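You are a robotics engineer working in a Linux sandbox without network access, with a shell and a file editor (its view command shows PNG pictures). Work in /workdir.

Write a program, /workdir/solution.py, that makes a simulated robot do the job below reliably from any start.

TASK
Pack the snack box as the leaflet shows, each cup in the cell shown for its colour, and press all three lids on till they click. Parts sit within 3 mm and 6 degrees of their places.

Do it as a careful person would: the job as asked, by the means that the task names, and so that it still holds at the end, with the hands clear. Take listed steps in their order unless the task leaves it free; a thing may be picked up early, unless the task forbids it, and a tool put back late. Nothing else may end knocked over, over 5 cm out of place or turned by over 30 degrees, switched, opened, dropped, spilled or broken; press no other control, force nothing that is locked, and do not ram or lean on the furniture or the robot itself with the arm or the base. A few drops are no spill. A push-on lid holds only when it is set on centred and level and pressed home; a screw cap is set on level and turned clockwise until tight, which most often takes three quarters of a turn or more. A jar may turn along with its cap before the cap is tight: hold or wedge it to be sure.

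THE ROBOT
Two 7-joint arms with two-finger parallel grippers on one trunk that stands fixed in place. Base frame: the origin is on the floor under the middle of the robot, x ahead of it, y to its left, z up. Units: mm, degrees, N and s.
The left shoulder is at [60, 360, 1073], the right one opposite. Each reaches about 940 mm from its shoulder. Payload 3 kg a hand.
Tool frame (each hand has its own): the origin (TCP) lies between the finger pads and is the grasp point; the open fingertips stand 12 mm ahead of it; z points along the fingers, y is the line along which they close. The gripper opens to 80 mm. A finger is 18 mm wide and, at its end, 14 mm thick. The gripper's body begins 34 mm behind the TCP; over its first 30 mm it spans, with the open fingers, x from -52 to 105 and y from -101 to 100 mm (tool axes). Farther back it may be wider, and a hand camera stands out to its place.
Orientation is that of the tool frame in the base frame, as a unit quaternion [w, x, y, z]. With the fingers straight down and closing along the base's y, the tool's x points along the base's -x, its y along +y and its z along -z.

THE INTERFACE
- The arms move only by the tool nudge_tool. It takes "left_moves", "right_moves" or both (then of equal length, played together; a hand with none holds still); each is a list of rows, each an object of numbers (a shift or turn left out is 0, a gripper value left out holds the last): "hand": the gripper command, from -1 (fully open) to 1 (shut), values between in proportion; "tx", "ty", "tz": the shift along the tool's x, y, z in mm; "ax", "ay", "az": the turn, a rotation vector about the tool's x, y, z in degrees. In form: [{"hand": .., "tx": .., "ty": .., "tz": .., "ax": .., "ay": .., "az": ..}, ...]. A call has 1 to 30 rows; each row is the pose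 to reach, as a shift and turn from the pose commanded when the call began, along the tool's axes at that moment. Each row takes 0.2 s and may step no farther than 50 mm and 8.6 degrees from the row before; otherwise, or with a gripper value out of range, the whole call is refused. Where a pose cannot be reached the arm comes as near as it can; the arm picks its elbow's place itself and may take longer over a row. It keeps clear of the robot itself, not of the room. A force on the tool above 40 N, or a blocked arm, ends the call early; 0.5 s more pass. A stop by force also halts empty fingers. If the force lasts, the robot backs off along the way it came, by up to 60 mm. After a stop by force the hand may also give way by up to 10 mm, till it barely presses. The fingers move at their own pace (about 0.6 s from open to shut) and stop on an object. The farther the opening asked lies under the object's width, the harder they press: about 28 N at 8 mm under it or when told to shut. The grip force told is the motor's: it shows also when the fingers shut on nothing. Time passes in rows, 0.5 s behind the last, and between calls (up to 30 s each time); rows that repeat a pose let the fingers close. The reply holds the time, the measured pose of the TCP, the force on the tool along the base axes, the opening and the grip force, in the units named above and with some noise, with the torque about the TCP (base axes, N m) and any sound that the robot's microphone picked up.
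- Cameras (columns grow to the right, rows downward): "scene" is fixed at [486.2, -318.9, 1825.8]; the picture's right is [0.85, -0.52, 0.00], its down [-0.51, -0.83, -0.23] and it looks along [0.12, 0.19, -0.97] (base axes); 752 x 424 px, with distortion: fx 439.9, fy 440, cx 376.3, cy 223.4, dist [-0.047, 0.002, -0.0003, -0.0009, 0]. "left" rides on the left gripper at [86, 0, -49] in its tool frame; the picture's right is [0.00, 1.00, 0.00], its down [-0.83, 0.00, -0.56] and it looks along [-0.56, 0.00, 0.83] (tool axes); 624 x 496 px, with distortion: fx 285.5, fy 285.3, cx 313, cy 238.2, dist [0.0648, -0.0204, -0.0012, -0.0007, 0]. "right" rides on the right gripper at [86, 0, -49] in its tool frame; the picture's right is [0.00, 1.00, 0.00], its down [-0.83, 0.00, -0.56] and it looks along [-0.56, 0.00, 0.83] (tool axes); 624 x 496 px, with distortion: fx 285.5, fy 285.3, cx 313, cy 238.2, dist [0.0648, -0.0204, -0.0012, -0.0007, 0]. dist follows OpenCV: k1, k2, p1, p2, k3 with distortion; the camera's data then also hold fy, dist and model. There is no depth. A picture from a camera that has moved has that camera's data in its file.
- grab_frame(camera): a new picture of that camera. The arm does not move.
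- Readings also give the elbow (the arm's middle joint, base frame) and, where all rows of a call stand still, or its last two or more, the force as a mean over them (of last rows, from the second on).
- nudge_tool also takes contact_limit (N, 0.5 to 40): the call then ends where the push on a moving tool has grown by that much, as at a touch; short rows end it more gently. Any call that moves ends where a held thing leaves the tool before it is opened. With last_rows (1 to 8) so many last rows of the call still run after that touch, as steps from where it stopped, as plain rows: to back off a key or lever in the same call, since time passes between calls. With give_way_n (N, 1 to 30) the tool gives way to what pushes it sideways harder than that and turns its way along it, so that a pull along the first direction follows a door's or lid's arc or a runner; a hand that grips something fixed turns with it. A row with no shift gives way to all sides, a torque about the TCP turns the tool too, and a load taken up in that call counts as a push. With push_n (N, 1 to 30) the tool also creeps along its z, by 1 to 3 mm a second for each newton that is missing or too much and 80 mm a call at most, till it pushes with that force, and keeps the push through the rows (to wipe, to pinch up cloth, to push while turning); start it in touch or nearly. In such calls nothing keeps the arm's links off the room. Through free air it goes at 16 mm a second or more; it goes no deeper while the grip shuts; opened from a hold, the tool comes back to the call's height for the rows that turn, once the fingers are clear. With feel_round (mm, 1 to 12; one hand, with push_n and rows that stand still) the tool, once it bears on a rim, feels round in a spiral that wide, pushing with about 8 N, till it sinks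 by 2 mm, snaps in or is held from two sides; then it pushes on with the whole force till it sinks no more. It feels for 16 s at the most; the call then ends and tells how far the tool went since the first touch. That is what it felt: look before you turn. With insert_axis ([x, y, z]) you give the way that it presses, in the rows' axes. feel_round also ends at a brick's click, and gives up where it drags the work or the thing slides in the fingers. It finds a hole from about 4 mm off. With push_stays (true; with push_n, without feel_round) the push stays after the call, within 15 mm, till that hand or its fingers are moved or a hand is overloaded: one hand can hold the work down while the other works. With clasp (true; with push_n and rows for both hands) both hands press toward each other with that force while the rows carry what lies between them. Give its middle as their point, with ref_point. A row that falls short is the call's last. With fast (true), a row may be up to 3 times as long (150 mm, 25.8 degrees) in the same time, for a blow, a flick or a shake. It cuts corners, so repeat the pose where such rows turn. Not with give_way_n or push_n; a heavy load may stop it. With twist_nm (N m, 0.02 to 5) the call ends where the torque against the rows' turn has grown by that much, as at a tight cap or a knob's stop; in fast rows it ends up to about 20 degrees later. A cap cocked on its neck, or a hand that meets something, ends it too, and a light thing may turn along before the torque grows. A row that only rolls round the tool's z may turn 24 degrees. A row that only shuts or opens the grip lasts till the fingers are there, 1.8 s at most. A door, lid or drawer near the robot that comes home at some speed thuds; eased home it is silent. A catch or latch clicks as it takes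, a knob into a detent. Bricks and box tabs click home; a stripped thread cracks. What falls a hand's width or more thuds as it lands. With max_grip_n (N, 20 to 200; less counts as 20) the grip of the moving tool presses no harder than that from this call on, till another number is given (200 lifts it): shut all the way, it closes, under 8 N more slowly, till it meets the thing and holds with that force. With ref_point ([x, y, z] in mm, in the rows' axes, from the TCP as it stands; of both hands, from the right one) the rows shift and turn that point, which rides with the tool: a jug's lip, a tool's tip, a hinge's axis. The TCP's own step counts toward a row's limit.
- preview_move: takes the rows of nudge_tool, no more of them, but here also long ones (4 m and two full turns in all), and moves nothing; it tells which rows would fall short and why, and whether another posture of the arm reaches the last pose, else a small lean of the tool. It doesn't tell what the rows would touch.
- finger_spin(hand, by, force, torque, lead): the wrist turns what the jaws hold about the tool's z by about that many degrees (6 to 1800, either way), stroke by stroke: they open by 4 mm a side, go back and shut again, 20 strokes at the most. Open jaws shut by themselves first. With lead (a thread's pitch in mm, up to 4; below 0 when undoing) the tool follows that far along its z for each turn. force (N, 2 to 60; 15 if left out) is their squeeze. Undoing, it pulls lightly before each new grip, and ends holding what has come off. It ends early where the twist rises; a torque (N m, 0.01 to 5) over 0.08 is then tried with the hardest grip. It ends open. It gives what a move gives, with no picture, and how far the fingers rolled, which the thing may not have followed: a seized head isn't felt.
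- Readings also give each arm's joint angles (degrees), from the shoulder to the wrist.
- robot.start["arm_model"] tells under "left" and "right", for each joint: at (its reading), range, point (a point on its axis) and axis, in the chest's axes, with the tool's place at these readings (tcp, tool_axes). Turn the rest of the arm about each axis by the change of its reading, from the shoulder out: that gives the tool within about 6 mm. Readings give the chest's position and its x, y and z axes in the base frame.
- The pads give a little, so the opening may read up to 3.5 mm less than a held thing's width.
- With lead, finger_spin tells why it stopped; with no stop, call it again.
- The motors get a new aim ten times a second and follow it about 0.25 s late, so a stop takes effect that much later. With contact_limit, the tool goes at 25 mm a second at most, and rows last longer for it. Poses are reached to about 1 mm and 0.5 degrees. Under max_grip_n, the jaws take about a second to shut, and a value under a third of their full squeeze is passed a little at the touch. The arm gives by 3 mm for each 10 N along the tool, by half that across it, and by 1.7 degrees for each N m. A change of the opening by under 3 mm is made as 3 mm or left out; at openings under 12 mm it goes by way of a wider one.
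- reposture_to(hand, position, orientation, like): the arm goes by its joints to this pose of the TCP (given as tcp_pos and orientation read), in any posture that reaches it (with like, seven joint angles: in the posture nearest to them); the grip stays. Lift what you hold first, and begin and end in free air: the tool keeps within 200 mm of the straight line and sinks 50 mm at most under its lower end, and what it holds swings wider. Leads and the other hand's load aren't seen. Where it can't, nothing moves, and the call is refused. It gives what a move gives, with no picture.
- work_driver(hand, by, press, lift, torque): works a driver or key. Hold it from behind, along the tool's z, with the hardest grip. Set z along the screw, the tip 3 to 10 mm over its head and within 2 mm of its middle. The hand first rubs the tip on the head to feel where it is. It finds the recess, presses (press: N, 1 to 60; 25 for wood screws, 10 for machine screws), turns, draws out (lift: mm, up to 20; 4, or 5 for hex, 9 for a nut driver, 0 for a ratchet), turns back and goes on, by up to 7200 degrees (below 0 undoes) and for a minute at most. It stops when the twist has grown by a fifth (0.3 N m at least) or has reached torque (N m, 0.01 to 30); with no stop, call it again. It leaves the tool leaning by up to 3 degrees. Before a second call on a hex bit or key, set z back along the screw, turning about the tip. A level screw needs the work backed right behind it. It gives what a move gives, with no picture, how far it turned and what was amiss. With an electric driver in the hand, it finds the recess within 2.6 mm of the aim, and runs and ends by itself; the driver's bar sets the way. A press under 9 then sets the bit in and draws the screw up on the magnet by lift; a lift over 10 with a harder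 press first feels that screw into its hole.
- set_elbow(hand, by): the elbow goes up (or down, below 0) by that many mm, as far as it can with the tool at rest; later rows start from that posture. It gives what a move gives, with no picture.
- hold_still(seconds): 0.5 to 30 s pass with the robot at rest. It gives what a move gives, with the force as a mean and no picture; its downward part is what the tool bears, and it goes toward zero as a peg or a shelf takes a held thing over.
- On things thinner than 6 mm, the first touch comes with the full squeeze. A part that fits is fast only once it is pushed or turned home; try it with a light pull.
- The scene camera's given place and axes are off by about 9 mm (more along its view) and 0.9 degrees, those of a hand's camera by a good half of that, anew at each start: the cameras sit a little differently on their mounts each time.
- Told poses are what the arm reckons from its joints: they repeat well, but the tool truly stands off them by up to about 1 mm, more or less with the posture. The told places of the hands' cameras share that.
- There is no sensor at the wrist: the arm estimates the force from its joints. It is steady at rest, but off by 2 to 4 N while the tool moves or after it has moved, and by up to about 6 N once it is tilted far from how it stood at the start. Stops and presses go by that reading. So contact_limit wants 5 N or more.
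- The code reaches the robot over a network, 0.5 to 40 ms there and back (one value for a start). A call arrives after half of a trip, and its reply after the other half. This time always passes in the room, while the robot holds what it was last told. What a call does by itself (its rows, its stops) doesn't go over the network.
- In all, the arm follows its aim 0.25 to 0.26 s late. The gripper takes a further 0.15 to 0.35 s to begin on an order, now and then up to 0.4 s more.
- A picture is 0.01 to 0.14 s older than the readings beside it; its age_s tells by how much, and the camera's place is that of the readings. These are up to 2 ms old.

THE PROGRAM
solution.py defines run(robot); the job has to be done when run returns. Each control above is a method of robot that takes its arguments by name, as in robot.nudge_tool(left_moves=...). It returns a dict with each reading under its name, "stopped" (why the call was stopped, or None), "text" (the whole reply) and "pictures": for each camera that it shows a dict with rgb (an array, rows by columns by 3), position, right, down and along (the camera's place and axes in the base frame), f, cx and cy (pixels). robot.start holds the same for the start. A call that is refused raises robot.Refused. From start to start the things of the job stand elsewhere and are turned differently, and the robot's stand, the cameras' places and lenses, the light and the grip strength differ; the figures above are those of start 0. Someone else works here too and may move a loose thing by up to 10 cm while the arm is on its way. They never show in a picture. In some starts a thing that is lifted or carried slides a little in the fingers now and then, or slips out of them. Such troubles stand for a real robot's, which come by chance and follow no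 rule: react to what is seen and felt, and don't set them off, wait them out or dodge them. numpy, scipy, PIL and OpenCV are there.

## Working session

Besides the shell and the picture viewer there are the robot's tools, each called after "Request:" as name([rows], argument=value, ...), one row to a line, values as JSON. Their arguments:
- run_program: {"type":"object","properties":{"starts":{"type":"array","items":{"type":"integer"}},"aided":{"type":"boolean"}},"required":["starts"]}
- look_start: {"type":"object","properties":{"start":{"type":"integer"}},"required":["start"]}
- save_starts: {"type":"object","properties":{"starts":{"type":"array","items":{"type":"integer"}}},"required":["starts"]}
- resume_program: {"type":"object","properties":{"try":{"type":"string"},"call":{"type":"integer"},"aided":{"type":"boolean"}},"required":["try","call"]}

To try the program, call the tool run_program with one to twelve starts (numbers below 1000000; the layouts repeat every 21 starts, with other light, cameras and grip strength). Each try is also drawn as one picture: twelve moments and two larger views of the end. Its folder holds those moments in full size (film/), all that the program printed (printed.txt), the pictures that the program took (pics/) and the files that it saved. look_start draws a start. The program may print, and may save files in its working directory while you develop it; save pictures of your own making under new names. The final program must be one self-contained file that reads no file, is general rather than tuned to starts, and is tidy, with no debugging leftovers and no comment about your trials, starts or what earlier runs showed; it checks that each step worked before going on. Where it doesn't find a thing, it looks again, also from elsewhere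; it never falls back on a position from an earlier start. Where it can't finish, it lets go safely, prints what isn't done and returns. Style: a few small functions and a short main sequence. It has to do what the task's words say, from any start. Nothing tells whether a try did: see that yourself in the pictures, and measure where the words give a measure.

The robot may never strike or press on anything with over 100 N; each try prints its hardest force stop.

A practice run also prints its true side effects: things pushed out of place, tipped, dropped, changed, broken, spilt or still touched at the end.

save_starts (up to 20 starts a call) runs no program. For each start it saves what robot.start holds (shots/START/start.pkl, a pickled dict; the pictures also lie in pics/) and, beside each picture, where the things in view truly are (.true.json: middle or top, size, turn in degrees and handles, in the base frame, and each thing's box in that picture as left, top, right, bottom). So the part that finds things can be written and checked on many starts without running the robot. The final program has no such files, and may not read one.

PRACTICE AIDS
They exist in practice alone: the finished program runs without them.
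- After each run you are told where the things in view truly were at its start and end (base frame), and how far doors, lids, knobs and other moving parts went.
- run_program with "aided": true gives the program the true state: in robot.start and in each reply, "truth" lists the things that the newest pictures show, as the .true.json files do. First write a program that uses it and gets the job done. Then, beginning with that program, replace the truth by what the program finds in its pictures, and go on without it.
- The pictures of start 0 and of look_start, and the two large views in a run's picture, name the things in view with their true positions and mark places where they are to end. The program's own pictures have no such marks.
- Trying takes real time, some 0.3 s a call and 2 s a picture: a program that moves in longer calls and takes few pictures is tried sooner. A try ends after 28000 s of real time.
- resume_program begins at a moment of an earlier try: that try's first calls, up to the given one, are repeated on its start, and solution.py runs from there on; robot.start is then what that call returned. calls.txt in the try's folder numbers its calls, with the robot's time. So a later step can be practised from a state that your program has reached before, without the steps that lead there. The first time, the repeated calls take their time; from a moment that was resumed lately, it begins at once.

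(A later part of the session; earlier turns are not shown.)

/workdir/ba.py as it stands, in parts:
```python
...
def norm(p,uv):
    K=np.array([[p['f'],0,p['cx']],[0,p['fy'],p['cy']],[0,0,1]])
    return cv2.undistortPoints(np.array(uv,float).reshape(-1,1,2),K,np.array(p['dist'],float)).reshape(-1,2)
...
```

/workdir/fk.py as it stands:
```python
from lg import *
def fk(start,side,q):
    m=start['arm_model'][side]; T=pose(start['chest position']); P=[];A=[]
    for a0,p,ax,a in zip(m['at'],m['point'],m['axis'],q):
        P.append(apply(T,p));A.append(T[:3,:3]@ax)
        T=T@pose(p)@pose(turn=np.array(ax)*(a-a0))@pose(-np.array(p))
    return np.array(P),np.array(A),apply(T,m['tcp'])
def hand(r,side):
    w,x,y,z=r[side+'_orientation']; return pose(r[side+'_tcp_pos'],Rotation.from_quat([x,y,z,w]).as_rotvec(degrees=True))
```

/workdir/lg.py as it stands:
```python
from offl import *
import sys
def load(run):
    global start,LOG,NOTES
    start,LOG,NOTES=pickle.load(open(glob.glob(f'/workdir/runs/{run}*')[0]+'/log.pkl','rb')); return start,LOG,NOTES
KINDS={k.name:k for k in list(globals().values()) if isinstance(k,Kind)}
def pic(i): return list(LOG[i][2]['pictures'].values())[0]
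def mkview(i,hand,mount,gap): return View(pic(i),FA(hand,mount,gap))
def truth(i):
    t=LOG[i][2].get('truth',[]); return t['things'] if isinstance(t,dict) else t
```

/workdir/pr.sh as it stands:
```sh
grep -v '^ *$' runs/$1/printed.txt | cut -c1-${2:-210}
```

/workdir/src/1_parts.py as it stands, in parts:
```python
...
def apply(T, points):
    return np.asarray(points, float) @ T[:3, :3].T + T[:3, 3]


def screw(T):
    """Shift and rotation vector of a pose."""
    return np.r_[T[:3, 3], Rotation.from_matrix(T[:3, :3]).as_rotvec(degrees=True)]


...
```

Request:
run_program(starts=[0,3,4,6,7,8,9,12,13,15,17,18], aided=true)

```text
start 0: the program ran to its end; ended at 792 s after 526 calls; force stops 0; side effects: none; picture: runs/010_start0/film.png
truly, at the start (base frame, mm): snack box middle [687.0, -25.0, 767.0], turned 174.0 degrees; cooling block middle [591.0, 368.0, 758.0], turned -136.0 degrees; cooling block middle [619.0, 245.0, 758.0], turned -99.0 degrees; cooling block middle [606.0, 158.0, 758.0], turned -99.0 degrees; short divider middle [630.0, -246.0, 772.0], turned -1.0 degrees; short divider middle [630.0, -286.0, 772.0], turned -1.0 degrees; long divider middle [671.0, -206.0, 762.0], turned -1.0 degrees; pepper cup middle [685.0, -454.0, 770.0], turned 17.0 degrees; cucumber cup middle [544.0, -344.0, 768.0], turned -172.0 degrees; cheese cup middle [675.0, -349.0, 770.0], turned -91.0 degrees; olive cup middle [590.0, -431.0, 770.0], turned -91.0 degrees; hummus pot middle [768.0, -334.0, 770.0], turned -94.0 degrees; hummus pot middle [758.0, -433.0, 770.0], turned -91.0 degrees; dip lid middle [846.0, -351.0, 754.0], turned -91.0 degrees; dip lid middle [845.0, -434.0, 754.0], turned -91.0 degrees; snack box lid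 middle [789.0, 218.0, 778.0], turned -99.0 degrees
truly, at the end (base frame, mm): snack box middle [647.0, -13.0, 767.0], turned 174.0 degrees; cooling block middle [714.0, -21.0, 754.0], turned 174.0 degrees; cooling block middle [646.0, -13.0, 754.0], turned 174.0 degrees; cooling block middle [581.0, -7.0, 754.0], turned 174.0 degrees; short divider middle [680.0, -16.0, 768.0], turned 84.0 degrees; short divider middle [615.0, -9.0, 768.0], turned 84.0 degrees; long divider middle [647.0, -13.0, 778.0], turned -6.0 degrees; pepper cup middle [579.0, -43.0, 786.0], turned -15.0 degrees; cucumber cup middle [717.0, 15.0, 786.0], turned -154.0 degrees; cheese cup middle [711.0, -51.0, 786.0], turned -102.0 degrees; olive cup middle [586.0, 28.0, 786.0], turned -91.0 degrees; hummus pot middle [642.0, -50.0, 786.0], turned -91.0 degrees; dip lid middle [653.0, 22.0, 806.0], turned -103.0 degrees; dip lid middle [642.0, -50.0, 806.0], turned -91.0 degrees; snack box lid middle [647.0, -14.0, 815.0], turned -6.0 degrees; snack box cup board middle [719.0, -327.0, 749.0], turned -91.0 degrees

start 3: the program ran to its end; ended at 655 s after 451 calls; force stops 0; side effects: none; picture: runs/010_start3/film.png
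truly, at the start (base frame, mm): snack box middle [604.0, 59.0, 767.0], turned -179.0 degrees; cooling block middle [453.0, 443.0, 758.0], turned -90.0 degrees; cooling block middle [453.0, 355.0, 758.0], turned -90.0 degrees; cooling block middle [391.0, 221.0, 757.0], turned -13.0 degrees; short divider middle [440.0, -168.0, 772.0], turned 4.0 degrees; short divider middle [443.0, -207.0, 772.0], turned 4.0 degrees; long divider middle [477.0, -125.0, 762.0], turned 4.0 degrees; pepper cup middle [498.0, -349.0, 770.0], turned -86.0 degrees; cucumber cup middle [409.0, -272.0, 770.0], turned -86.0 degrees; cheese cup middle [493.0, -266.0, 770.0], turned -86.0 degrees; olive cup middle [414.0, -355.0, 770.0], turned -86.0 degrees; hummus pot middle [564.0, -192.0, 770.0], turned -98.0 degrees; hummus pot middle [572.0, -294.0, 770.0], turned -130.0 degrees; dip lid middle [709.0, -256.0, 752.0], turned 169.0 degrees; dip lid middle [669.0, -338.0, 754.0], turned -86.0 degrees; snack box lid middle [625.0, 355.0, 778.0], turned -90.0 degrees
truly, at the end (base frame, mm): snack box middle [604.0, 60.0, 767.0], turned -179.0 degrees; cooling block middle [537.0, 58.0, 754.0], turned -179.0 degrees; cooling block middle [605.0, 60.0, 754.0], turned -179.0 degrees; cooling block middle [670.0, 60.0, 754.0], turned 1.0 degrees; short divider middle [572.0, 59.0, 768.0], turned 91.0 degrees; short divider middle [638.0, 61.0, 768.0], turned 91.0 degrees; long divider middle [605.0, 60.0, 778.0], turned 1.0 degrees; pepper cup middle [669.0, 94.0, 786.0], turned -90.0 degrees; cucumber cup middle [539.0, 23.0, 786.0], turned -100.0 degrees; cheese cup middle [537.0, 91.0, 786.0], turned -99.0 degrees; olive cup middle [671.0, 28.0, 786.0], turned -90.0 degrees; hummus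 pot middle [604.0, 23.0, 786.0], turned -112.0 degrees; hummus pot middle [601.0, 92.0, 786.0], turned -133.0 degrees; dip lid middle [604.0, 23.0, 805.0], turned -145.0 degrees; dip lid middle [601.0, 92.0, 805.0], turned -90.0 degrees; snack box lid middle [605.0, 59.0, 815.0], turned 1.0 degrees

start 4: the program ran to its end; ended at 695 s after 487 calls; force stops 0; side effects: none; picture: runs/010_start4/film.png
truly, at the start (base frame, mm): snack box middle [639.0, 77.0, 767.0], turned -72.0 degrees; cooling block middle [522.0, 455.0, 758.0], turned -87.0 degrees; cooling block middle [553.0, 358.0, 758.0], turned -92.0 degrees; cooling block middle [550.0, 270.0, 758.0], turned -92.0 degrees; short divider middle [545.0, -147.0, 772.0], turned 1.0 degrees; short divider middle [545.0, -187.0, 772.0], turned 1.0 degrees; long divider middle [584.0, -107.0, 762.0], turned 1.0 degrees; pepper cup middle [594.0, -332.0, 770.0], turned -89.0 degrees; cucumber cup middle [659.0, -171.0, 770.0], turned -179.0 degrees; cheese cup middle [592.0, -249.0, 770.0], turned -89.0 degrees; olive cup middle [510.0, -333.0, 770.0], turned -89.0 degrees; hummus pot middle [676.0, -247.0, 770.0], turned -89.0 degrees; hummus pot middle [684.0, -348.0, 770.0], turned 55.0 degrees; dip lid middle [760.0, -226.0, 754.0], turned 53.0 degrees; dip lid middle [765.0, -329.0, 754.0], turned -89.0 degrees; snack box lid middle [725.0, 352.0, 778.0], turned -92.0 degrees
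truly, at the end (base frame, mm): snack box middle [638.0, 77.0, 767.0], turned -72.0 degrees; cooling block middle [657.0, 14.0, 754.0], turned -71.0 degrees; cooling block middle [638.0, 77.0, 754.0], turned -71.0 degrees; cooling block middle [618.0, 141.0, 754.0], turned -72.0 degrees; short divider middle [648.0, 46.0, 768.0], turned 18.0 degrees; short divider middle [627.0, 108.0, 768.0], turned 18.0 degrees; long divider middle [638.0, 77.0, 778.0], turned 109.0 degrees; pepper cup middle [584.0, 130.0, 786.0], turned -76.0 degrees; cucumber cup middle [690.0, 24.0, 786.0], turned -175.0 degrees; cheese cup middle [627.0, 3.0, 786.0], turned -85.0 degrees; olive cup middle [648.0, 151.0, 786.0], turned -75.0 degrees; hummus pot middle [668.0, 86.0, 786.0], turned -86.0 degrees; hummus pot middle [606.0, 66.0, 786.0], turned 69.0 degrees; dip lid middle [668.0, 86.0, 805.0], turned 56.0 degrees; dip lid middle [606.0, 66.0, 806.0], turned -76.0 degrees; snack box lid middle [638.0, 77.0, 815.0], turned -72.0 degrees

start 6: the program ran to its end; ended at 863 s after 563 calls; force stops 0; side effects: none; picture: runs/010_start6/film.png
truly, at the start (base frame, mm): snack box middle [805.0, -49.0, 767.0], turned 17.0 degrees; cooling block middle [645.0, 348.0, 758.0], turned 80.0 degrees; cooling block middle [653.0, 255.0, 758.0], turned -90.0 degrees; cooling block middle [665.0, 151.0, 758.0], turned -59.0 degrees; short divider middle [657.0, -247.0, 772.0], turned -1.0 degrees; short divider middle [656.0, -287.0, 772.0], turned -1.0 degrees; long divider middle [698.0, -207.0, 762.0], turned -1.0 degrees; pepper cup middle [699.0, -433.0, 770.0], turned -91.0 degrees; cucumber cup middle [596.0, -351.0, 770.0], turned 79.0 degrees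; cheese cup middle [791.0, -269.0, 770.0], turned 143.0 degrees; olive cup middle [615.0, -431.0, 770.0], turned -91.0 degrees; hummus pot middle [785.0, -351.0, 770.0], turned -91.0 degrees; hummus pot middle [705.0, -354.0, 770.0], turned -115.0 degrees; dip lid middle [871.0, -414.0, 754.0], turned 101.0 degrees; dip lid middle [785.0, -428.0, 754.0], turned -169.0 degrees; snack box lid middle [825.0, 255.0, 778.0], turned -90.0 degrees
truly, at the end (base frame, mm): snack box middle [676.0, -2.0, 767.0], turned 30.0 degrees; cooling block middle [619.0, -34.0, 754.0], turned 30.0 degrees; cooling block middle [676.0, 0.0, 754.0], turned -150.0 degrees; cooling block middle [734.0, 33.0, 754.0], turned 30.0 degrees; short divider middle [648.0, -19.0, 768.0], turned 120.0 degrees; short divider middle [705.0, 14.0, 768.0], turned 120.0 degrees; long divider middle [677.0, -3.0, 778.0], turned 30.0 degrees; pepper cup middle [718.0, 59.0, 786.0], turned -52.0 degrees; cucumber cup middle [636.0, -64.0, 786.0], turned 13.0 degrees; cheese cup middle [603.0, -7.0, 786.0], turned 168.0 degrees; olive cup middle [750.0, 2.0, 786.0], turned -147.0 degrees; hummus pot middle [659.0, 26.0, 786.0], turned -70.0 degrees; hummus pot middle [694.0, -32.0, 786.0], turned -179.0 degrees; dip lid middle [659.0, 26.0, 805.0], turned 45.0 degrees; dip lid middle [694.0, -32.0, 806.0], turned 118.0 degrees; snack box lid middle [677.0, -3.0, 815.0], turned 30.0 degrees

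start 7: the program ran to its end; ended at 683 s after 470 calls; force stops 0; side effects: none; picture: runs/010_start7/film.png
truly, at the start (base frame, mm): snack box middle [732.0, -69.0, 767.0], turned -166.0 degrees; cooling block middle [644.0, 336.0, 758.0], turned -87.0 degrees; cooling block middle [608.0, 254.0, 758.0], turned -86.0 degrees; cooling block middle [667.0, 125.0, 758.0], turned -178.0 degrees; short divider middle [660.0, -245.0, 772.0], turned 0.0 degrees; short divider middle [660.0, -285.0, 772.0], turned 0.0 degrees; long divider middle [700.0, -205.0, 762.0], turned 0.0 degrees; pepper cup middle [706.0, -430.0, 770.0], turned -90.0 degrees; cucumber cup middle [622.0, -347.0, 770.0], turned -90.0 degrees; cheese cup middle [706.0, -347.0, 770.0], turned -90.0 degrees; olive cup middle [595.0, -433.0, 770.0], turned -34.0 degrees; hummus pot middle [802.0, -324.0, 770.0], turned -165.0 degrees; hummus pot middle [821.0, -438.0, 770.0], turned -159.0 degrees; dip lid middle [937.0, -333.0, 751.0], turned 120.0 degrees; dip lid middle [926.0, -434.0, 752.0], turned 176.0 degrees; snack box lid middle [821.0, 258.0, 778.0], turned -87.0 degrees
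truly, at the end (base frame, mm): snack box middle [652.0, -26.0, 767.0], turned -166.0 degrees; cooling block middle [588.0, -40.0, 754.0], turned -167.0 degrees; cooling block middle [652.0, -25.0, 754.0], turned -166.0 degrees; cooling block middle [716.0, -8.0, 754.0], turned -166.0 degrees; short divider middle [620.0, -33.0, 768.0], turned 104.0 degrees; short divider middle [684.0, -17.0, 768.0], turned 104.0 degrees; long divider middle [652.0, -25.0, 778.0], turned 14.0 degrees; pepper cup middle [711.0, -346.0, 772.0], turned -47.0 degrees; cucumber cup middle [561.0, -257.0, 764.0], turned -82.0 degrees; cheese cup middle [579.0, -8.0, 786.0], turned -81.0 degrees; olive cup middle [724.0, -42.0, 786.0], turned -16.0 degrees; hummus pot middle [661.0, -58.0, 786.0], turned -156.0 degrees; hummus pot middle [642.0, 5.0, 786.0], turned -140.0 degrees; dip lid middle [661.0, -58.0, 806.0], turned -91.0 degrees; dip lid middle [642.0, 5.0, 805.0], turned -37.0 degrees; snack box lid middle [653.0, -26.0, 815.0], turned 14.0 degrees

start 8: the program ran to its end; ended at 782 s after 528 calls; force stops 0; side effects: none; picture: runs/010_start8/film.png
truly, at the start (base frame, mm): snack box middle [716.0, 8.0, 767.0], turned 6.0 degrees; cooling block middle [585.0, 388.0, 758.0], turned -114.0 degrees; cooling block middle [601.0, 292.0, 758.0], turned -90.0 degrees; cooling block middle [585.0, 173.0, 758.0], turned 45.0 degrees; short divider middle [610.0, -195.0, 772.0], turned 0.0 degrees; short divider middle [610.0, -235.0, 772.0], turned 0.0 degrees; long divider middle [650.0, -155.0, 762.0], turned 0.0 degrees; pepper cup middle [629.0, -395.0, 770.0], turned 118.0 degrees; cucumber cup middle [521.0, -300.0, 767.0], turned -6.0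 degrees; cheese cup middle [656.0, -297.0, 770.0], turned -90.0 degrees; olive cup middle [770.0, -208.0, 770.0], turned -130.0 degrees; hummus pot middle [740.0, -297.0, 770.0], turned -90.0 degrees; hummus pot middle [740.0, -380.0, 770.0], turned -90.0 degrees; dip lid middle [862.0, -303.0, 754.0], turned -179.0 degrees; dip lid middle [827.0, -380.0, 754.0], turned -90.0 degrees; snack box lid middle [773.0, 292.0, 778.0], turned -90.0 degrees
truly, at the end (base frame, mm): snack box middle [649.0, 15.0, 767.0], turned 5.0 degrees; cooling block middle [584.0, 10.0, 754.0], turned -175.0 degrees; cooling block middle [650.0, 17.0, 754.0], turned -175.0 degrees; cooling block middle [715.0, 21.0, 754.0], turned 5.0 degrees; short divider middle [617.0, 13.0, 768.0], turned 95.0 degrees; short divider middle [682.0, 19.0, 768.0], turned 95.0 degrees; long divider middle [649.0, 16.0, 778.0], turned 5.0 degrees; pepper cup middle [715.0, 56.0, 786.0], turned 59.0 degrees; cucumber cup middle [587.0, -25.0, 786.0], turned -139.0 degrees; cheese cup middle [580.0, 42.0, 786.0], turned -89.0 degrees; olive cup middle [717.0, -11.0, 786.0], turned -140.0 degrees; hummus pot middle [652.0, -19.0, 786.0], turned -90.0 degrees; hummus pot middle [645.0, 47.0, 786.0], turned -80.0 degrees; dip lid middle [652.0, -19.0, 805.0], turned 51.0 degrees; dip lid middle [645.0, 47.0, 805.0], turned -79.0 degrees; snack box lid middle [649.0, 15.0, 814.0], turned 5.0 degrees

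start 9: the program ran to its end; ended at 860 s after 576 calls; force stops 0; side effects: none; picture: runs/010_start9/film.png
truly, at the start (base frame, mm): snack box middle [677.0, -29.0, 767.0], turned -56.0 degrees; cooling block middle [508.0, 372.0, 758.0], turned -23.0 degrees; cooling block middle [553.0, 255.0, 758.0], turned -90.0 degrees; cooling block middle [496.0, 137.0, 758.0], turned -11.0 degrees; short divider middle [560.0, -245.0, 772.0], turned 0.0 degrees; short divider middle [560.0, -285.0, 772.0], turned 0.0 degrees; long divider middle [600.0, -205.0, 762.0], turned 0.0 degrees; pepper cup middle [643.0, -444.0, 770.0], turned 138.0 degrees; cucumber cup middle [522.0, -347.0, 770.0], turned -90.0 degrees; cheese cup middle [666.0, -362.0, 770.0], turned -179.0 degrees; olive cup middle [501.0, -450.0, 770.0], turned -47.0 degrees; hummus pot middle [702.0, -260.0, 770.0], turned -19.0 degrees; hummus pot middle [746.0, -426.0, 770.0], turned 90.0 degrees; dip lid middle [814.0, -344.0, 754.0], turned -98.0 degrees; dip lid middle [824.0, -453.0, 751.0], turned -30.0 degrees; snack box lid middle [725.0, 255.0, 778.0], turned -90.0 degrees
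truly, at the end (base frame, mm): snack box middle [648.0, -18.0, 767.0], turned -56.0 degrees; cooling block middle [684.0, -73.0, 754.0], turned 124.0 degrees; cooling block middle [648.0, -19.0, 754.0], turned -56.0 degrees; cooling block middle [611.0, 37.0, 754.0], turned 125.0 degrees; short divider middle [667.0, -45.0, 768.0], turned 34.0 degrees; short divider middle [629.0, 8.0, 768.0], turned 34.0 degrees; long divider middle [646.0, -15.0, 796.0], turned -54.0 degrees; pepper cup middle [582.0, 12.0, 786.0], turned 177.0 degrees; cucumber cup middle [711.0, -53.0, 786.0], turned -151.0 degrees; cheese cup middle [656.0, -93.0, 786.0], turned 129.0 degrees; olive cup middle [638.0, 59.0, 786.0], turned 1.0 degrees; hummus pot middle [679.0, 1.0, 786.0], turned -80.0 degrees; hummus pot middle [614.0, -37.0, 786.0], turned 39.0 degrees; dip lid middle [679.0, 1.0, 806.0], turned -158.0 degrees; dip lid middle [614.0, -37.0, 805.0], turned 179.0 degrees; snack box lid middle [648.0, -18.0, 817.0], turned -56.0 degrees

start 12: the program ran to its end; ended at 787 s after 552 calls; force stops 0; side effects: none; picture: runs/010_start12/film.png
truly, at the start (base frame, mm): snack box middle [518.0, 10.0, 767.0], turned 111.0 degrees; cooling block middle [421.0, 396.0, 758.0], turned -90.0 degrees; cooling block middle [421.0, 308.0, 758.0], turned -90.0 degrees; cooling block middle [421.0, 220.0, 758.0], turned -90.0 degrees; short divider middle [410.0, -195.0, 772.0], turned 0.0 degrees; short divider middle [410.0, -235.0, 772.0], turned 0.0 degrees; long divider middle [450.0, -155.0, 762.0], turned 0.0 degrees; pepper cup middle [461.0, -399.0, 770.0], turned -55.0 degrees; cucumber cup middle [364.0, -288.0, 770.0], turned -85.0 degrees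; cheese cup middle [528.0, -213.0, 770.0], turned -70.0 degrees; olive cup middle [357.0, -395.0, 770.0], turned -28.0 degrees; hummus pot middle [527.0, -307.0, 770.0], turned 167.0 degrees; hummus pot middle [540.0, -380.0, 770.0], turned -90.0 degrees; dip lid middle [663.0, -297.0, 754.0], turned -12.0 degrees; dip lid middle [646.0, -398.0, 753.0], turned -101.0 degrees; snack box lid middle [593.0, 307.0, 778.0], turned -90.0 degrees
truly, at the end (base frame, mm): snack box middle [517.0, 11.0, 767.0], turned 111.0 degrees; cooling block middle [540.0, -51.0, 754.0], turned -68.0 degrees; cooling block middle [519.0, 11.0, 754.0], turned -69.0 degrees; cooling block middle [494.0, 73.0, 754.0], turned -69.0 degrees; short divider middle [530.0, -20.0, 768.0], turned 21.0 degrees; short divider middle [506.0, 42.0, 768.0], turned 21.0 degrees; long divider middle [518.0, 11.0, 778.0], turned 111.0 degrees; pepper cup middle [464.0, 60.0, 786.0], turned -29.0 degrees; cucumber cup middle [573.0, -39.0, 786.0], turned -80.0 degrees; cheese cup middle [510.0, -64.0, 786.0], turned -64.0 degrees; olive cup middle [524.0, 85.0, 786.0], turned -2.0 degrees; hummus pot middle [548.0, 21.0, 786.0], turned -170.0 degrees; hummus pot middle [488.0, -1.0, 786.0], turned -82.0 degrees; dip lid middle [548.0, 21.0, 805.0], turned 4.0 degrees; dip lid middle [488.0, -1.0, 806.0], turned -61.0 degrees; snack box lid middle [518.0, 11.0, 815.0], turned -69.0 degrees

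start 13: the program ran to its end; ended at 747 s after 518 calls; force stops 0; side effects: none; picture: runs/010_start13/film.png
truly, at the start (base frame, mm): snack box middle [719.0, -65.0, 767.0], turned -12.0 degrees; cooling block middle [656.0, 335.0, 758.0], turned -89.0 degrees; cooling block middle [659.0, 247.0, 758.0], turned -89.0 degrees; cooling block middle [661.0, 159.0, 758.0], turned -89.0 degrees; short divider middle [643.0, -265.0, 772.0], turned 2.0 degrees; short divider middle [644.0, -305.0, 772.0], turned 2.0 degrees; long divider middle [681.0, -224.0, 762.0], turned 2.0 degrees; pepper cup middle [784.0, -280.0, 770.0], turned -73.0 degrees; cucumber cup middle [608.0, -368.0, 770.0], turned -88.0 degrees; cheese cup middle [707.0, -366.0, 770.0], turned -88.0 degrees; olive cup middle [610.0, -451.0, 770.0], turned -88.0 degrees; hummus pot middle [694.0, -448.0, 770.0], turned 104.0 degrees; hummus pot middle [778.0, -446.0, 770.0], turned -88.0 degrees; dip lid middle [901.0, -338.0, 754.0], turned -178.0 degrees; dip lid middle [854.0, -469.0, 754.0], turned 16.0 degrees; snack box lid middle [831.0, 251.0, 778.0], turned -89.0 degrees
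truly, at the end (base frame, mm): snack box middle [663.0, -4.0, 767.0], turned 0.0 degrees; cooling block middle [729.0, -4.0, 754.0], turned 179.0 degrees; cooling block middle [660.0, -4.0, 757.0], turned -180.0 degrees; cooling block middle [594.0, -3.0, 756.0], turned 180.0 degrees; short divider middle [696.0, -3.0, 768.0], turned 90.0 degrees; short divider middle [636.0, -3.0, 745.0], turned 127.0 degrees; long divider middle [662.0, -4.0, 780.0], turned 0.0 degrees; pepper cup middle [597.0, -38.0, 788.0], turned -79.0 degrees; cucumber cup middle [729.0, 30.0, 786.0], turned -78.0 degrees; cheese cup middle [728.0, -37.0, 786.0], turned -83.0 degrees; olive cup middle [593.0, 28.0, 789.0], turned -81.0 degrees; hummus pot middle [664.0, -38.0, 789.0], turned -78.0 degrees; dip lid middle [664.0, 31.0, 808.0], turned -43.0 degrees; dip lid middle [664.0, -38.0, 809.0], turned -59.0 degrees; snack box lid middle [663.0, -4.0, 815.0], turned 0.0 degrees; snack box cup board middle [735.0, -342.0, 749.0], turned -88.0 degrees

start 15: the program ran to its end; ended at 1016 s after 672 calls; force stops 0; side effects: none; picture: runs/010_start15/film.png
truly, at the start (base frame, mm): snack box middle [681.0, 78.0, 767.0], turned -153.0 degrees; cooling block middle [535.0, 450.0, 758.0], turned 50.0 degrees; cooling block middle [563.0, 344.0, 758.0], turned -86.0 degrees; cooling block middle [569.0, 256.0, 758.0], turned -86.0 degrees; short divider middle [560.0, -145.0, 772.0], turned 0.0 degrees; short divider middle [560.0, -185.0, 772.0], turned 0.0 degrees; long divider middle [600.0, -105.0, 762.0], turned 0.0 degrees; pepper cup middle [606.0, -330.0, 770.0], turned -90.0 degrees; cucumber cup middle [689.0, -162.0, 770.0], turned 27.0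 degrees; cheese cup middle [606.0, -247.0, 770.0], turned -90.0 degrees; olive cup middle [522.0, -330.0, 770.0], turned -90.0 degrees; hummus pot middle [496.0, -239.0, 770.0], turned -81.0 degrees; hummus pot middle [681.0, -319.0, 770.0], turned 88.0 degrees; dip lid middle [796.0, -224.0, 754.0], turned -124.0 degrees; dip lid middle [771.0, -344.0, 754.0], turned -117.0 degrees; snack box lid middle [734.0, 356.0, 778.0], turned -86.0 degrees
truly, at the end (base frame, mm): snack box middle [689.0, 98.0, 767.0], turned -142.0 degrees; cooling block middle [639.0, 57.0, 754.0], turned 38.0 degrees; cooling block middle [686.0, 96.0, 754.0], turned -141.0 degrees; cooling block middle [742.0, 144.0, 754.0], turned -142.0 degrees; short divider middle [662.0, 78.0, 768.0], turned 128.0 degrees; short divider middle [739.0, 131.0, 789.0], turned 159.0 degrees; long divider middle [695.0, 98.0, 809.0], turned 44.0 degrees; pepper cup middle [721.0, 176.0, 786.0], turned 27.0 degrees; cucumber cup middle [661.0, 24.0, 786.0], turned 55.0 degrees; cheese cup middle [612.0, 83.0, 786.0], turned -67.0 degrees; olive cup middle [705.0, 65.0, 788.0], turned -145.0 degrees; hummus pot middle [742.0, 92.0, 789.0], turned -74.0 degrees; hummus pot middle [665.0, 122.0, 786.0], turned 124.0 degrees; dip lid middle [763.0, -18.0, 746.0], turned -97.0 degrees; dip lid middle [628.0, 87.0, 814.0], turned 127.0 degrees; snack box lid middle [688.0, 97.0, 820.0], turned 39.0 degrees

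start 17: the program ran to its end; ended at 771 s after 523 calls; force stops 0; side effects: none; picture: runs/010_start17/film.png
truly, at the start (base frame, mm): snack box middle [771.0, 31.0, 767.0], turned 26.0 degrees; cooling block middle [619.0, 398.0, 758.0], turned -90.0 degrees; cooling block middle [618.0, 310.0, 758.0], turned -90.0 degrees; cooling block middle [544.0, 180.0, 757.0], turned 18.0 degrees; short divider middle [594.0, -212.0, 772.0], turned 3.0 degrees; short divider middle [596.0, -252.0, 772.0], turned 3.0 degrees; long divider middle [631.0, -169.0, 762.0], turned 3.0 degrees; pepper cup middle [676.0, -396.0, 770.0], turned -3.0 degrees; cucumber cup middle [562.0, -316.0, 770.0], turned -87.0 degrees; cheese cup middle [646.0, -311.0, 770.0], turned -87.0 degrees; olive cup middle [551.0, -396.0, 770.0], turned 17.0 degrees; hummus pot middle [729.0, -306.0, 770.0], turned -87.0 degrees; hummus pot middle [721.0, -226.0, 770.0], turned -99.0 degrees; dip lid middle [847.0, -292.0, 754.0], turned -34.0 degrees; dip lid middle [778.0, -400.0, 754.0], turned -26.0 degrees; snack box lid middle [790.0, 309.0, 778.0], turned -90.0 degrees
truly, at the end (base frame, mm): snack box middle [667.0, -2.0, 767.0], turned 26.0 degrees; cooling block middle [608.0, -32.0, 754.0], turned -154.0 degrees; cooling block middle [666.0, -2.0, 754.0], turned -154.0 degrees; cooling block middle [726.0, 26.0, 754.0], turned 26.0 degrees; short divider middle [636.0, -17.0, 768.0], turned 116.0 degrees; short divider middle [696.0, 13.0, 768.0], turned 116.0 degrees; long divider middle [605.0, -30.0, 797.0], turned 26.0 degrees; pepper cup middle [712.0, 54.0, 786.0], turned 28.0 degrees; cucumber cup middle [624.0, -63.0, 786.0], turned -65.0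 degrees; cheese cup middle [587.0, -7.0, 786.0], turned -66.0 degrees; olive cup middle [741.0, -3.0, 786.0], turned 49.0 degrees; hummus pot middle [649.0, 28.0, 786.0], turned -65.0 degrees; hummus pot middle [682.0, -35.0, 786.0], turned -89.0 degrees; dip lid middle [682.0, -35.0, 806.0], turned -12.0 degrees; dip lid middle [649.0, 28.0, 805.0], turned 5.0 degrees; snack box lid middle [661.0, 1.0, 833.0], turned 25.0 degrees

start 18: the program ran to its end; ended at 684 s after 565 calls; force stops 0; side effects: none; picture: runs/010_start18/film.png
truly, at the start (base frame, mm): snack box middle [480.0, 4.0, 767.0], turned -143.0 degrees; cooling block middle [413.0, 393.0, 758.0], turned -26.0 degrees; cooling block middle [418.0, 280.0, 758.0], turned -82.0 degrees; cooling block middle [430.0, 193.0, 758.0], turned -82.0 degrees; short divider middle [415.0, -201.0, 772.0], turned 2.0 degrees; short divider middle [416.0, -241.0, 772.0], turned 2.0 degrees; long divider middle [454.0, -160.0, 762.0], turned 2.0 degrees; pepper cup middle [466.0, -385.0, 770.0], turned -88.0 degrees; cucumber cup middle [380.0, -304.0, 770.0], turned -88.0 degrees; cheese cup middle [569.0, -207.0, 770.0], turned -65.0 degrees; olive cup middle [356.0, -396.0, 770.0], turned -97.0 degrees; hummus pot middle [469.0, -310.0, 770.0], turned -152.0 degrees; hummus pot middle [550.0, -382.0, 770.0], turned -88.0 degrees; dip lid middle [662.0, -270.0, 754.0], turned -109.0 degrees; dip lid middle [662.0, -405.0, 752.0], turned -174.0 degrees; snack box lid middle [588.0, 304.0, 778.0], turned -82.0 degrees
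truly, at the end (base frame, mm): snack box middle [480.0, 5.0, 767.0], turned -143.0 degrees; cooling block middle [413.0, 393.0, 758.0], turned -26.0 degrees; cooling block middle [420.0, 142.0, 756.0], turned -105.0 degrees; cooling block middle [533.0, 44.0, 754.0], turned -143.0 degrees; short divider middle [453.0, -15.0, 768.0], turned 127.0 degrees; short divider middle [506.0, 25.0, 768.0], turned 127.0 degrees; long divider middle [480.0, 5.0, 778.0], turned -143.0 degrees; pepper cup middle [512.0, 70.0, 786.0], turned -46.0 degrees; cucumber cup middle [448.0, -62.0, 766.0], turned -56.0 degrees; cheese cup middle [408.0, -9.0, 766.0], turned -28.0 degrees; olive cup middle [553.0, 18.0, 786.0], turned -56.0 degrees; hummus pot middle [499.0, -22.0, 766.0], turned -121.0 degrees; dip lid middle [499.0, -22.0, 785.0], turned -77.0 degrees; dip lid middle [461.0, 31.0, 785.0], turned 136.0 degrees; snack box lid middle [588.0, 304.0, 778.0], turned -82.0 degrees; snack box lid board middle [509.0, 293.0, 744.0], turned -82.0 degrees
```

```bash
cd /workdir; for s in 0 3 4 6 7 8 9 12 13 15 17 18; do echo "== $s"; sh pr.sh 010_start$s 400 | grep -e TROUBLE -e LOST -e Traceback -e Error -e 'out of reach' -e 'stopped in' | grep -v TOUCH | sed 's/out of reach, approached as far as the arm can/OOR/; s/F \[[^]]*\]//' | cut -c1-150 | uniq | head -12; done
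```

```text
== 0
   [305] right t446.1 {'contact_limit': 7} [536.9, -341.6, 810.5]  open 67.0 0.2 the right forearm leant on something, up to 40 N / stops so far: 1 / 
TROUBLE cucumber cup stopped in row 10 (right hand): the arm was blocked (forearm on something outside); the commanded pose is now the measured one
== 3
== 4
   [126] left t195.8 {} [550.4, 271.0, 844.6]  open 21.1 0.0 stopped in row 4 (left hand): the held thing left the tool
TROUBLE cooling block the cooling block slipped out of the left hand
TROUBLE box lid the box lid is no longer where it was
== 6
TROUBLE hummus pot the hummus pot is no longer where it was
   [441] right t668.8 {} [766.2, -344.9, 836.7]  open 49.0 0.0 stopped in row 5 (right hand): the held thing left the tool
TROUBLE dip lid the dip lid slipped out of the right hand
== 7
   [286] right t411.2 {} [609.6, -212.8, 866.0]  open 41.9 0.0 stopped in row 6 (right hand): the held thing left the tool
TROUBLE cucumber cup the cucumber cup slipped out of the right hand
LOST no cucumber cup is to be seen
   [306] right t436.1 {} [708.1, -263.8, 867.5]  open 41.9 0.1 stopped in row 8 (right hand): the held thing left the tool
TROUBLE pepper cup the pepper cup slipped out of the right hand
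LOST no pepper cup is to be seen
== 8
   [449] right t668.8 {} [773.8, -254.3, 835.8]  open 49.0 0.1 stopped in row 6 (right hand): the held thing left the tool
TROUBLE dip lid the dip lid slipped out of the right hand
== 9
== 12
   [247] right t354.1 {} [518.5, 114.6, 906.5]  open 79.6 0.1 right hand OOR: row 8 (row 8: the arm would meet the other arm; short by 11.0 mm and 7.0
   [337] right t480.2 {} [527.2, -306.2, 867.3]  open 41.9 0.0 stopped in row 4 (right hand): the held thing left the tool
TROUBLE hummus pot the hummus pot slipped out of the right hand
   [389] right t551.8 {} [513.0, -158.0, 918.2]  open 41.9 0.0 heard: thud / stopped in row 9 (right hand): the held thing left the tool
TROUBLE hummus pot the hummus pot slipped out of the right hand
   [475] right t675.8 {} [554.3, -168.9, 835.7]  open 49.0 0.0 stopped in row 15 (right hand): the held thing left the tool
TROUBLE dip lid the dip lid slipped out of the right hand
== 13
   [117] right t181.7 {} [625.6, -2.6, 865.0]  open 0.0 23.9 stopped in row 19 (right hand): the held thing left the tool
TROUBLE short divider the short divider slipped out of the right hand
LOST no short divider is to be seen
TROUBLE long divider the long divider is no longer where it was
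   [294] right t425.4 {} [608.2, -367.2, 867.1]  open 42.0 0.1 stopped in row 4 (right hand): the held thing left the tool
TROUBLE cucumber cup the cucumber cup slipped out of the right hand
   [382] right t543.7 {} [777.5, -445.3, 867.1]  open 41.7 0.1 stopped in row 4 (right hand): the held thing left the tool
TROUBLE hummus pot the hummus pot slipped out of the right hand
== 15
TROUBLE cooling block the left arm falls short of a pose
LOST no cooling block is to be seen
TROUBLE long divider the right arm falls short of a pose
TROUBLE long divider the fingers met something at the long divider
   [332] right t490.9 {} [758.3, 45.3, 869.1]  open 50.6 23.5 right hand OOR: row 18 (row 18: the arm is stretched; short by 4.0 mm and 0.0 degrees)
   [334] right t493.5 {} [759.1, 46.2, 860.9]  open 50.6 23.4 right hand OOR: row 1 (row 1: the arm is stretched; short by 6.0 mm and 0.0 degrees)
TROUBLE olive cup the right arm falls short of a pose
LOST no olive cup is to be seen
TROUBLE pepper cup the right arm falls short of a pose
LOST no pepper cup is to be seen
TROUBLE dip lid the right arm falls short of a pose
LOST no dip lid is to be seen
== 17
TROUBLE box lid the left arm falls short of a pose
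LOST no box lid is to be seen
== 18
   [138] left t210.3 {} [470.0, 148.0, 881.1]  open 80.0 0.1 left hand OOR: row 10 (row 10: joint 5, 6 at its end (1 is at the shoulder); short by 6.0
   [139] left t211.0 {} [469.2, 149.0, 879.9]  open 80.0 0.1 left hand OOR: row 1 (row 1: joint 5, 6 at its end (1 is at the shoulder); short by 9.0 m
   [142] left t212.6 {} [467.6, 150.4, 879.1]  open 80.0 0.1 left hand OOR: row 1 (row 1: joint 5, 6 at its end (1 is at the shoulder); short by 8.0 m
   [143] left t213.3 {} [466.0, 152.2, 876.6]  open 80.0 0.0 left hand OOR: row 1 (row 1: joint 5, 6 at its end (1 is at the shoulder); short by 8.0 m
   [147] left t216.4 {} [462.7, 155.8, 873.2]  open 46.0 0.2 left hand OOR: row 1 (row 1: joint 5, 6 at its end (1 is at the shoulder); short by 4.0 m
TROUBLE cooling block the left arm falls short of a pose
   [151] left t220.9 {} [461.4, 156.5, 872.2]  open 80.0 0.0 left hand OOR: row 1 (row 1: joint 5, 6 at its end (1 is at the shoulder); short by 9.0 m
   [154] left t222.6 {} [460.2, 158.2, 871.3]  open 80.0 0.0 left hand OOR: row 1 (row 1: joint 5, 6 at its end (1 is at the shoulder); short by 8.0 m
   [155] left t223.3 {} [458.7, 159.9, 869.4]  open 80.0 0.0 left hand OOR: row 1 (row 1: joint 5, 6 at its end (1 is at the shoulder); short by 8.0 m
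   [159] left t226.4 {} [455.4, 163.6, 865.9]  open 46.0 0.0 left hand OOR: row 1 (row 1: joint 5, 6 at its end (1 is at the shoulder); short by 4.0 m
TROUBLE cooling block the left arm falls short of a pose
   [163] left t231.0 {} [455.1, 163.9, 865.4]  open 80.0 0.0 left hand OOR: row 1 (row 1: joint 5, 6 at its end (1 is at the shoulder); short by 9.0 m
```

```bash
cd /workdir && cat > inh.py <<'E'
from fk import *
np.set_printoptions(precision=1)
for run in sys.argv[1:]:
    start,LOG,NOTES=load(run)
    prev=None
    for n,(what,name,T,vs) in enumerate(NOTES):
        if what!='held': continue
        i,H,mount,gapp=vs[0]; kind=KINDS[name]
        c=[t for t in truth(i) if t['name'].endswith(kind.name)]
        if not c: continue
        t=min(c,key=lambda t:norm(t['centre']-H[:3,3]))
        tr=apply(inv(H),t['centre']); est=apply(inv(H)@T,(0,0,kind.height/2))
        if H[2,3]>822 and prev and prev[0]==name:
            if norm(tr-prev[1])>1.9 or abs(t['tilt']-prev[2])>2 and prev[2]<3: print(run,f'n{n}',i,name[:9],'true',prev[1],prev[2],'->',tr,t['tilt'],'| slide',tr-prev[1],'est',est-prev[3],screw(inv(H)@T@inv(prev[4]))[3:])
        prev=(name,tr,t['tilt'],est,inv(H)@T)
E
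python3 inh.py 010_start{0,3,4,6,7,8,9,12,13,15,17,18}
```

```text
010_start4 n60 235 long divi true [-16.5  -0.1   8.8] 4 -> [-14.6   0.2   9.3] 0 | slide [1.9 0.3 0.4] est [ 0.  -0.   0.4] [-0.   0.2 -0. ]
010_start6 n62 237 long divi true [-16.5  -0.7   8.5] 3 -> [-15.2  -0.9  15.7] 8 | slide [ 1.3 -0.1  7.3] est [0.3 0.4 3.2] [ 0.   3.5 -0.1]
010_start6 n132 464 dip lid true [-0.1 -1.1  8.5] 0 -> [-2.  -0.4  7.7] 0 | slide [-1.9  0.7 -0.8] est [ 0.4  0.2 -1.4] [ 0.8 -2.3  0. ]
010_start7 n40 165 cooling b true [ 0.7 -0.5 12. ] 0 -> [ 0.4 -0.5 15.2] 0 | slide [-0.3 -0.   3.2] est [ 0.  -0.1  3.7] [-0.1 -0.  -0. ]
010_start8 n22 115 short div true [ 0.2  0.2 18.7] 0 -> [ 0.7  0.2 28.6] 0 | slide [ 0.5 -0.   9.9] est [-0.1  0.  11.2] [ 0.2  0.6 -0.1]
010_start12 n29 126 cooling b true [ 0.3 -0.2 12.7] 0 -> [ 0.8  0.5 16.5] 0 | slide [0.5 0.6 3.8] est [-0.   0.   4.1] [-0.1 -0.   0. ]
010_start12 n81 286 cucumber  true [ 0.3  0.1 22.7] 0 -> [ 0.8 -0.4 25.5] 1 | slide [ 0.4 -0.5  2.8] est [-0.5 -0.4  3.4] [ 1.1 -0.6  0. ]
010_start12 n103 359 hummus po true [ 1.  -0.3 23.4] 0 -> [ 0.9  0.3 21.6] 0 | slide [-0.2  0.6 -1.8] est [ 0.   0.  -1.6] [ 0.5 -0.8 -0. ]
010_start15 n52 222 cooling b true [-0.1  0.5 13. ] 0 -> [ 0.7 -0.3 13.5] 9 | slide [ 0.9 -0.9  0.5] est [ 0.2 -0.5  0.4] [-0.7  8.4 -0.3]
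010_start15 n76 325 olive cup true [ 0.3 -0.7 23.4] 0 -> [ 0.6 -0.2 23.5] 3 | slide [0.4 0.5 0.1] est [0.8 0.2 0.1] [ 0.5  3.7 -0. ]
010_start15 n104 414 pepper cu true [-9.   0.5 24.6] 1 -> [-5.   0.6 25. ] 13 | slide [4.  0.1 0.4] est [4.4 0.4 1.1] [-0.8 11.3 -0. ]
010_start15 n148 593 dip lid true [ 0.2 -0.4  7.6] 1 -> [-0.4 -0.3  7.2] 4 | slide [-0.6  0.1 -0.4] est [ 0.9 -0.1 -0.8] [ 0.8 -2.8  0. ]
010_start17 n14 90 short div true [ 0.8 -1.5 19. ] 0 -> [ 1.3  0.5 19.1] 0 | slide [0.5 2.1 0.1] est [ 0.7 -0.1 -3.6] [-0.3  1.8 -0.3]
```

```bash
cd /workdir && for s in 9 17; do echo == $s; sh pr.sh 010_start$s | grep -A9 'pick long' | cut -c1-200; done; echo == 15;  sh pr.sh 010_start15 | grep -A26 -m1 'after short' | cut -c1-200
```

```text
== 9
[212] n56 pick long divider (621.7,-204.5,748.4) y-0.1 t1.8 sup [0.88, 1.0] | true-est [-21.6  -0.1  -0.1] y0.0 t0
[217] n57 held long divider (620.3,-204.5,748.3) y-0.1 t0.3 sup [0.6] off [-1.1 -0.2 -0.3 -0.1  0.2 -0.1] | true-est [-20.2   0.4  -0. ] y0.0 t1
[221] n58 held long divider (645.3,-20.2,804.8) y-57.2 t0.5 sup [0.59] off [-0.6  0.1  0.3  0.1  0.3 -0. ] | true-est [-10.3  16.3  -0.5] y-57.0 t0
[221] slide [ 0.4  0.  -0.4 -0.1  0.3  0. ]
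[222] n59 watch long divider (642.3,-18.1,799.5) y-52.7 t4.1 sup [0.59] off [-5.  -1.5 -5.3  2.5 -3.2  4.4] | true-est [-6.4 13.9  4.7] y-57.0 t0
[222] n60 box box (648.1,-20.8,740.0) y-56.2 t0.0 sup [0.82] off [ 0.4  1.4  0.  -0.  -0.   0.7] | true-est [-1.1 -1.2 -0. ] y-57.0 t0
   [223] right t318.4 {'contact_limit': 7} [638.0, -7.4, 816.0] F [1.1, -0.3, 0.3] open 2.6 29.8 stopped in row 3 (right hand) TOUCH
[224] short by [  0.3   0.2 -28.   -0.1   0.1   0.2]
   [225] right t320.8 {'contact_limit': 7} [639.5, -9.9, 811.9] F [0.9, -1.9, 1.6] open 2.6 30.2 stopped in row 5 (right hand) TOUCH
[226] short by [ -0.7   0.1 -23.9  -0.2   0.3  -0.4]
== 17
[210] n56 pick long divider (688.1,-162.0,747.4) y3.3 t2.3 sup [0.72, 0.75] | true-est [-56.1  -5.5   0.8] y3.0 t0
[215] n57 held long divider (688.0,-161.5,750.0) y3.2 t0.3 sup [0.75] off [ 0.   0.9  2.5  0.1 -0.4  0.1] | true-est [-57.   -4.5  -1.7] y3.0 t1
[219] n58 held long divider (667.1,-2.7,808.3) y27.8 t1.2 sup [0.81] off [ 0.3 -0.1  1.3 -0.1 -0.9 -0. ] | true-est [-49.8 -28.2  -3. ] y28.0 t0
[219] slide [ 0.  -0.  -1.   0.1 -0.9  0. ]
[220] n59 watch long divider (669.3,-3.5,804.0) y29.2 t1.1 sup [0.4] off [ 1.9 -0.9 -0.4  0.2 -1.1  1.5] | true-est [-52.1 -27.3   1.2] y28.0 t0
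[220] n60 box box (668.4,-4.0,740.0) y-152.9 t0.0 sup [0.86] off [-0.9  0.5  0.  -0.  -0.  -0.4] | true-est [-0.4 -2.  -0. ] y27.0 t0
   [221] right t325.3 {'contact_limit': 7} [654.1, -10.9, 806.1] F [-0.3, 0.4, 0.5] open 2.6 29.6 stopped in row 6 (right hand) TOUCH
[222] short by [ -1.    0.  -18.1  -0.2   0.3  -0.2]
   [223] right t328.0 {'contact_limit': 7} [653.8, -10.6, 806.1] F [-0.4, -0.6, 0.7] open 2.6 30.3 stopped in row 5 (right hand) TOUCH
[224] short by [  1.2   0.4 -18.1   0.2   0.1   0.3]
== 15
[100] n18 after short divider (610.9,23.6,744.0) y-62.6 t0.2 sup [0.96] off [ 0.5  0.1  0.  -0.2  0.   0.1] | true-est [ 0.1 -0.6 -0. ] y117.0 t0
[102] n19 locate short divider (560.3,-183.9,748.5) y0.4 t1.3 sup [0.98] off [ 0.6  1.1  0.   1.2 -0.1  0.4] | true-est [-0.2 -0.6 -0.5] y0.0 t0
[102] grasp 0 0 3
[105] n20 pick short divider (560.1,-181.9,748.5) y0.5 t3.7 sup [1.0, 0.89] | true-est [-0.2 -1.6 -0.5] y0.0 t0
[110] n21 held short divider (559.6,-183.9,752.0) y0.4 t1.1 sup [0.75] off [-0.3 -0.3  3.3 -0.8 -0.4  0.2] | true-est [ 0.5 -0.5 -4. ] y0.0 t1
[114] n22 held short divider (669.3,54.4,808.5) y117.5 t0.9 sup [0.67] off [-0.2  0.2  1.1  0.4 -0.6  0.1] | true-est [-0.3  1.  -5.5] y117.0 t0
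[114] slide [ 0.5 -0.  -1.1 -0.4 -0.6 -0.1]
[115] n23 watch short divider (670.3,55.5,803.5) y117.9 t0.5 sup [0.75] off [ 0.1 -1.4 -0.7 -0.5  0.2  0.7] | true-est [-1.1 -0.5 -0.5] y117.0 t0
[115] n24 box box (639.3,38.4,740.0) y-153.4 t0.0 sup [0.96] off [ 0.8  0.4  0.   0.  -0.  -0.7] | true-est [-0.3 -0.4  0. ] y-153.0 t0
   [116] right t179.2 {'contact_limit': 7} [669.4, 54.9, 834.6] F [1.5, -0.6, 0.0] open 2.6 28.1 stopped in row 3 (right hand) TOUCH
[117] short by [ -0.5  -0.5 -47.6  -0.1  -0.1   0. ]
   [118] right t181.3 {'contact_limit': 7} [667.4, 55.8, 835.5] F [-0.1, 0.5, -1.4] open 2.6 28.1 stopped in row 3 (right hand) TOUCH
[119] short by [ -0.2   0.9 -48.5  -0.2  -0.    0. ]
   [120] right t183.6 {'contact_limit': 7} [670.3, 52.9, 835.0] F [1.1, 1.1, -0.8] open 2.9 28.6 stopped in row 4 (right hand) TOUCH
[121] short by [ -0.3  -0.4 -48.    0.3   0.2   0. ]
   [122] right t185.8 {'contact_limit': 7} [667.8, 52.9, 832.7] F [0.5, 0.1, -0.2] open 2.9 27.8 stopped in row 4 (right hand) TOUCH
[123] short by [  0.6  -0.2 -45.7  -0.2  -0.   -0.5]
   [124] right t188.5 {'contact_limit': 7} [671.4, 55.3, 824.1] F [-0.3, -0.6, -1.0] open 2.9 28.0 stopped in row 6 (right hand) TOUCH
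[125] short by [  0.1  -0.5 -37.1  -0.1   0.1   0. ]
   [126] right t191.7 {'contact_limit': 7} [666.8, 58.6, 817.8] F [-0.5, 1.0, 0.0] open 2.6 28.0 stopped in row 7 (right hand) TOUCH
[127] short by [ -1.    0.1 -30.8   0.    0.3   0.2]
   [128] right t194.7 {'contact_limit': 7} [671.5, 50.0, 820.1] F [-0.5, 0.6, -1.0] open 2.9 27.7 stopped in row 7 (right hand) TOUCH
[129] short by [  0.8  -0.1 -33.1   0.3  -0.2   0.2]
[136] n25 box box (640.3,39.7,740.0) y-151.9 t0.0 sup [0.98] off [-0.7 -0.3 -0.   0.  -0.   0.8] | true-est [0.7 0.3 0. ] y-152.0 t0
[136] n26 after short divider (671.5,50.7,744.0) y-62.7 t0.1 sup [0.95] off [ 5.  -0.4  0.   0.   0.1 -0.8] | true-est [-0.5  0.4 24. ] y117.0 t25
[139] n27 box box (640.6,40.1,740.0) y-152.3 t0.0 sup [0.98] off [-0.4 -0.2 -0.   0.   0.  -0.4] | true-est [ 0.4 -0.1  0. ] y-152.0 t0
[139] n28 found box (640.6,40.1,740.0) y-152.3 t0.0 sup [0.98] | true-est [ 0.4 -0.1  0. ] y-152.0 t0
```

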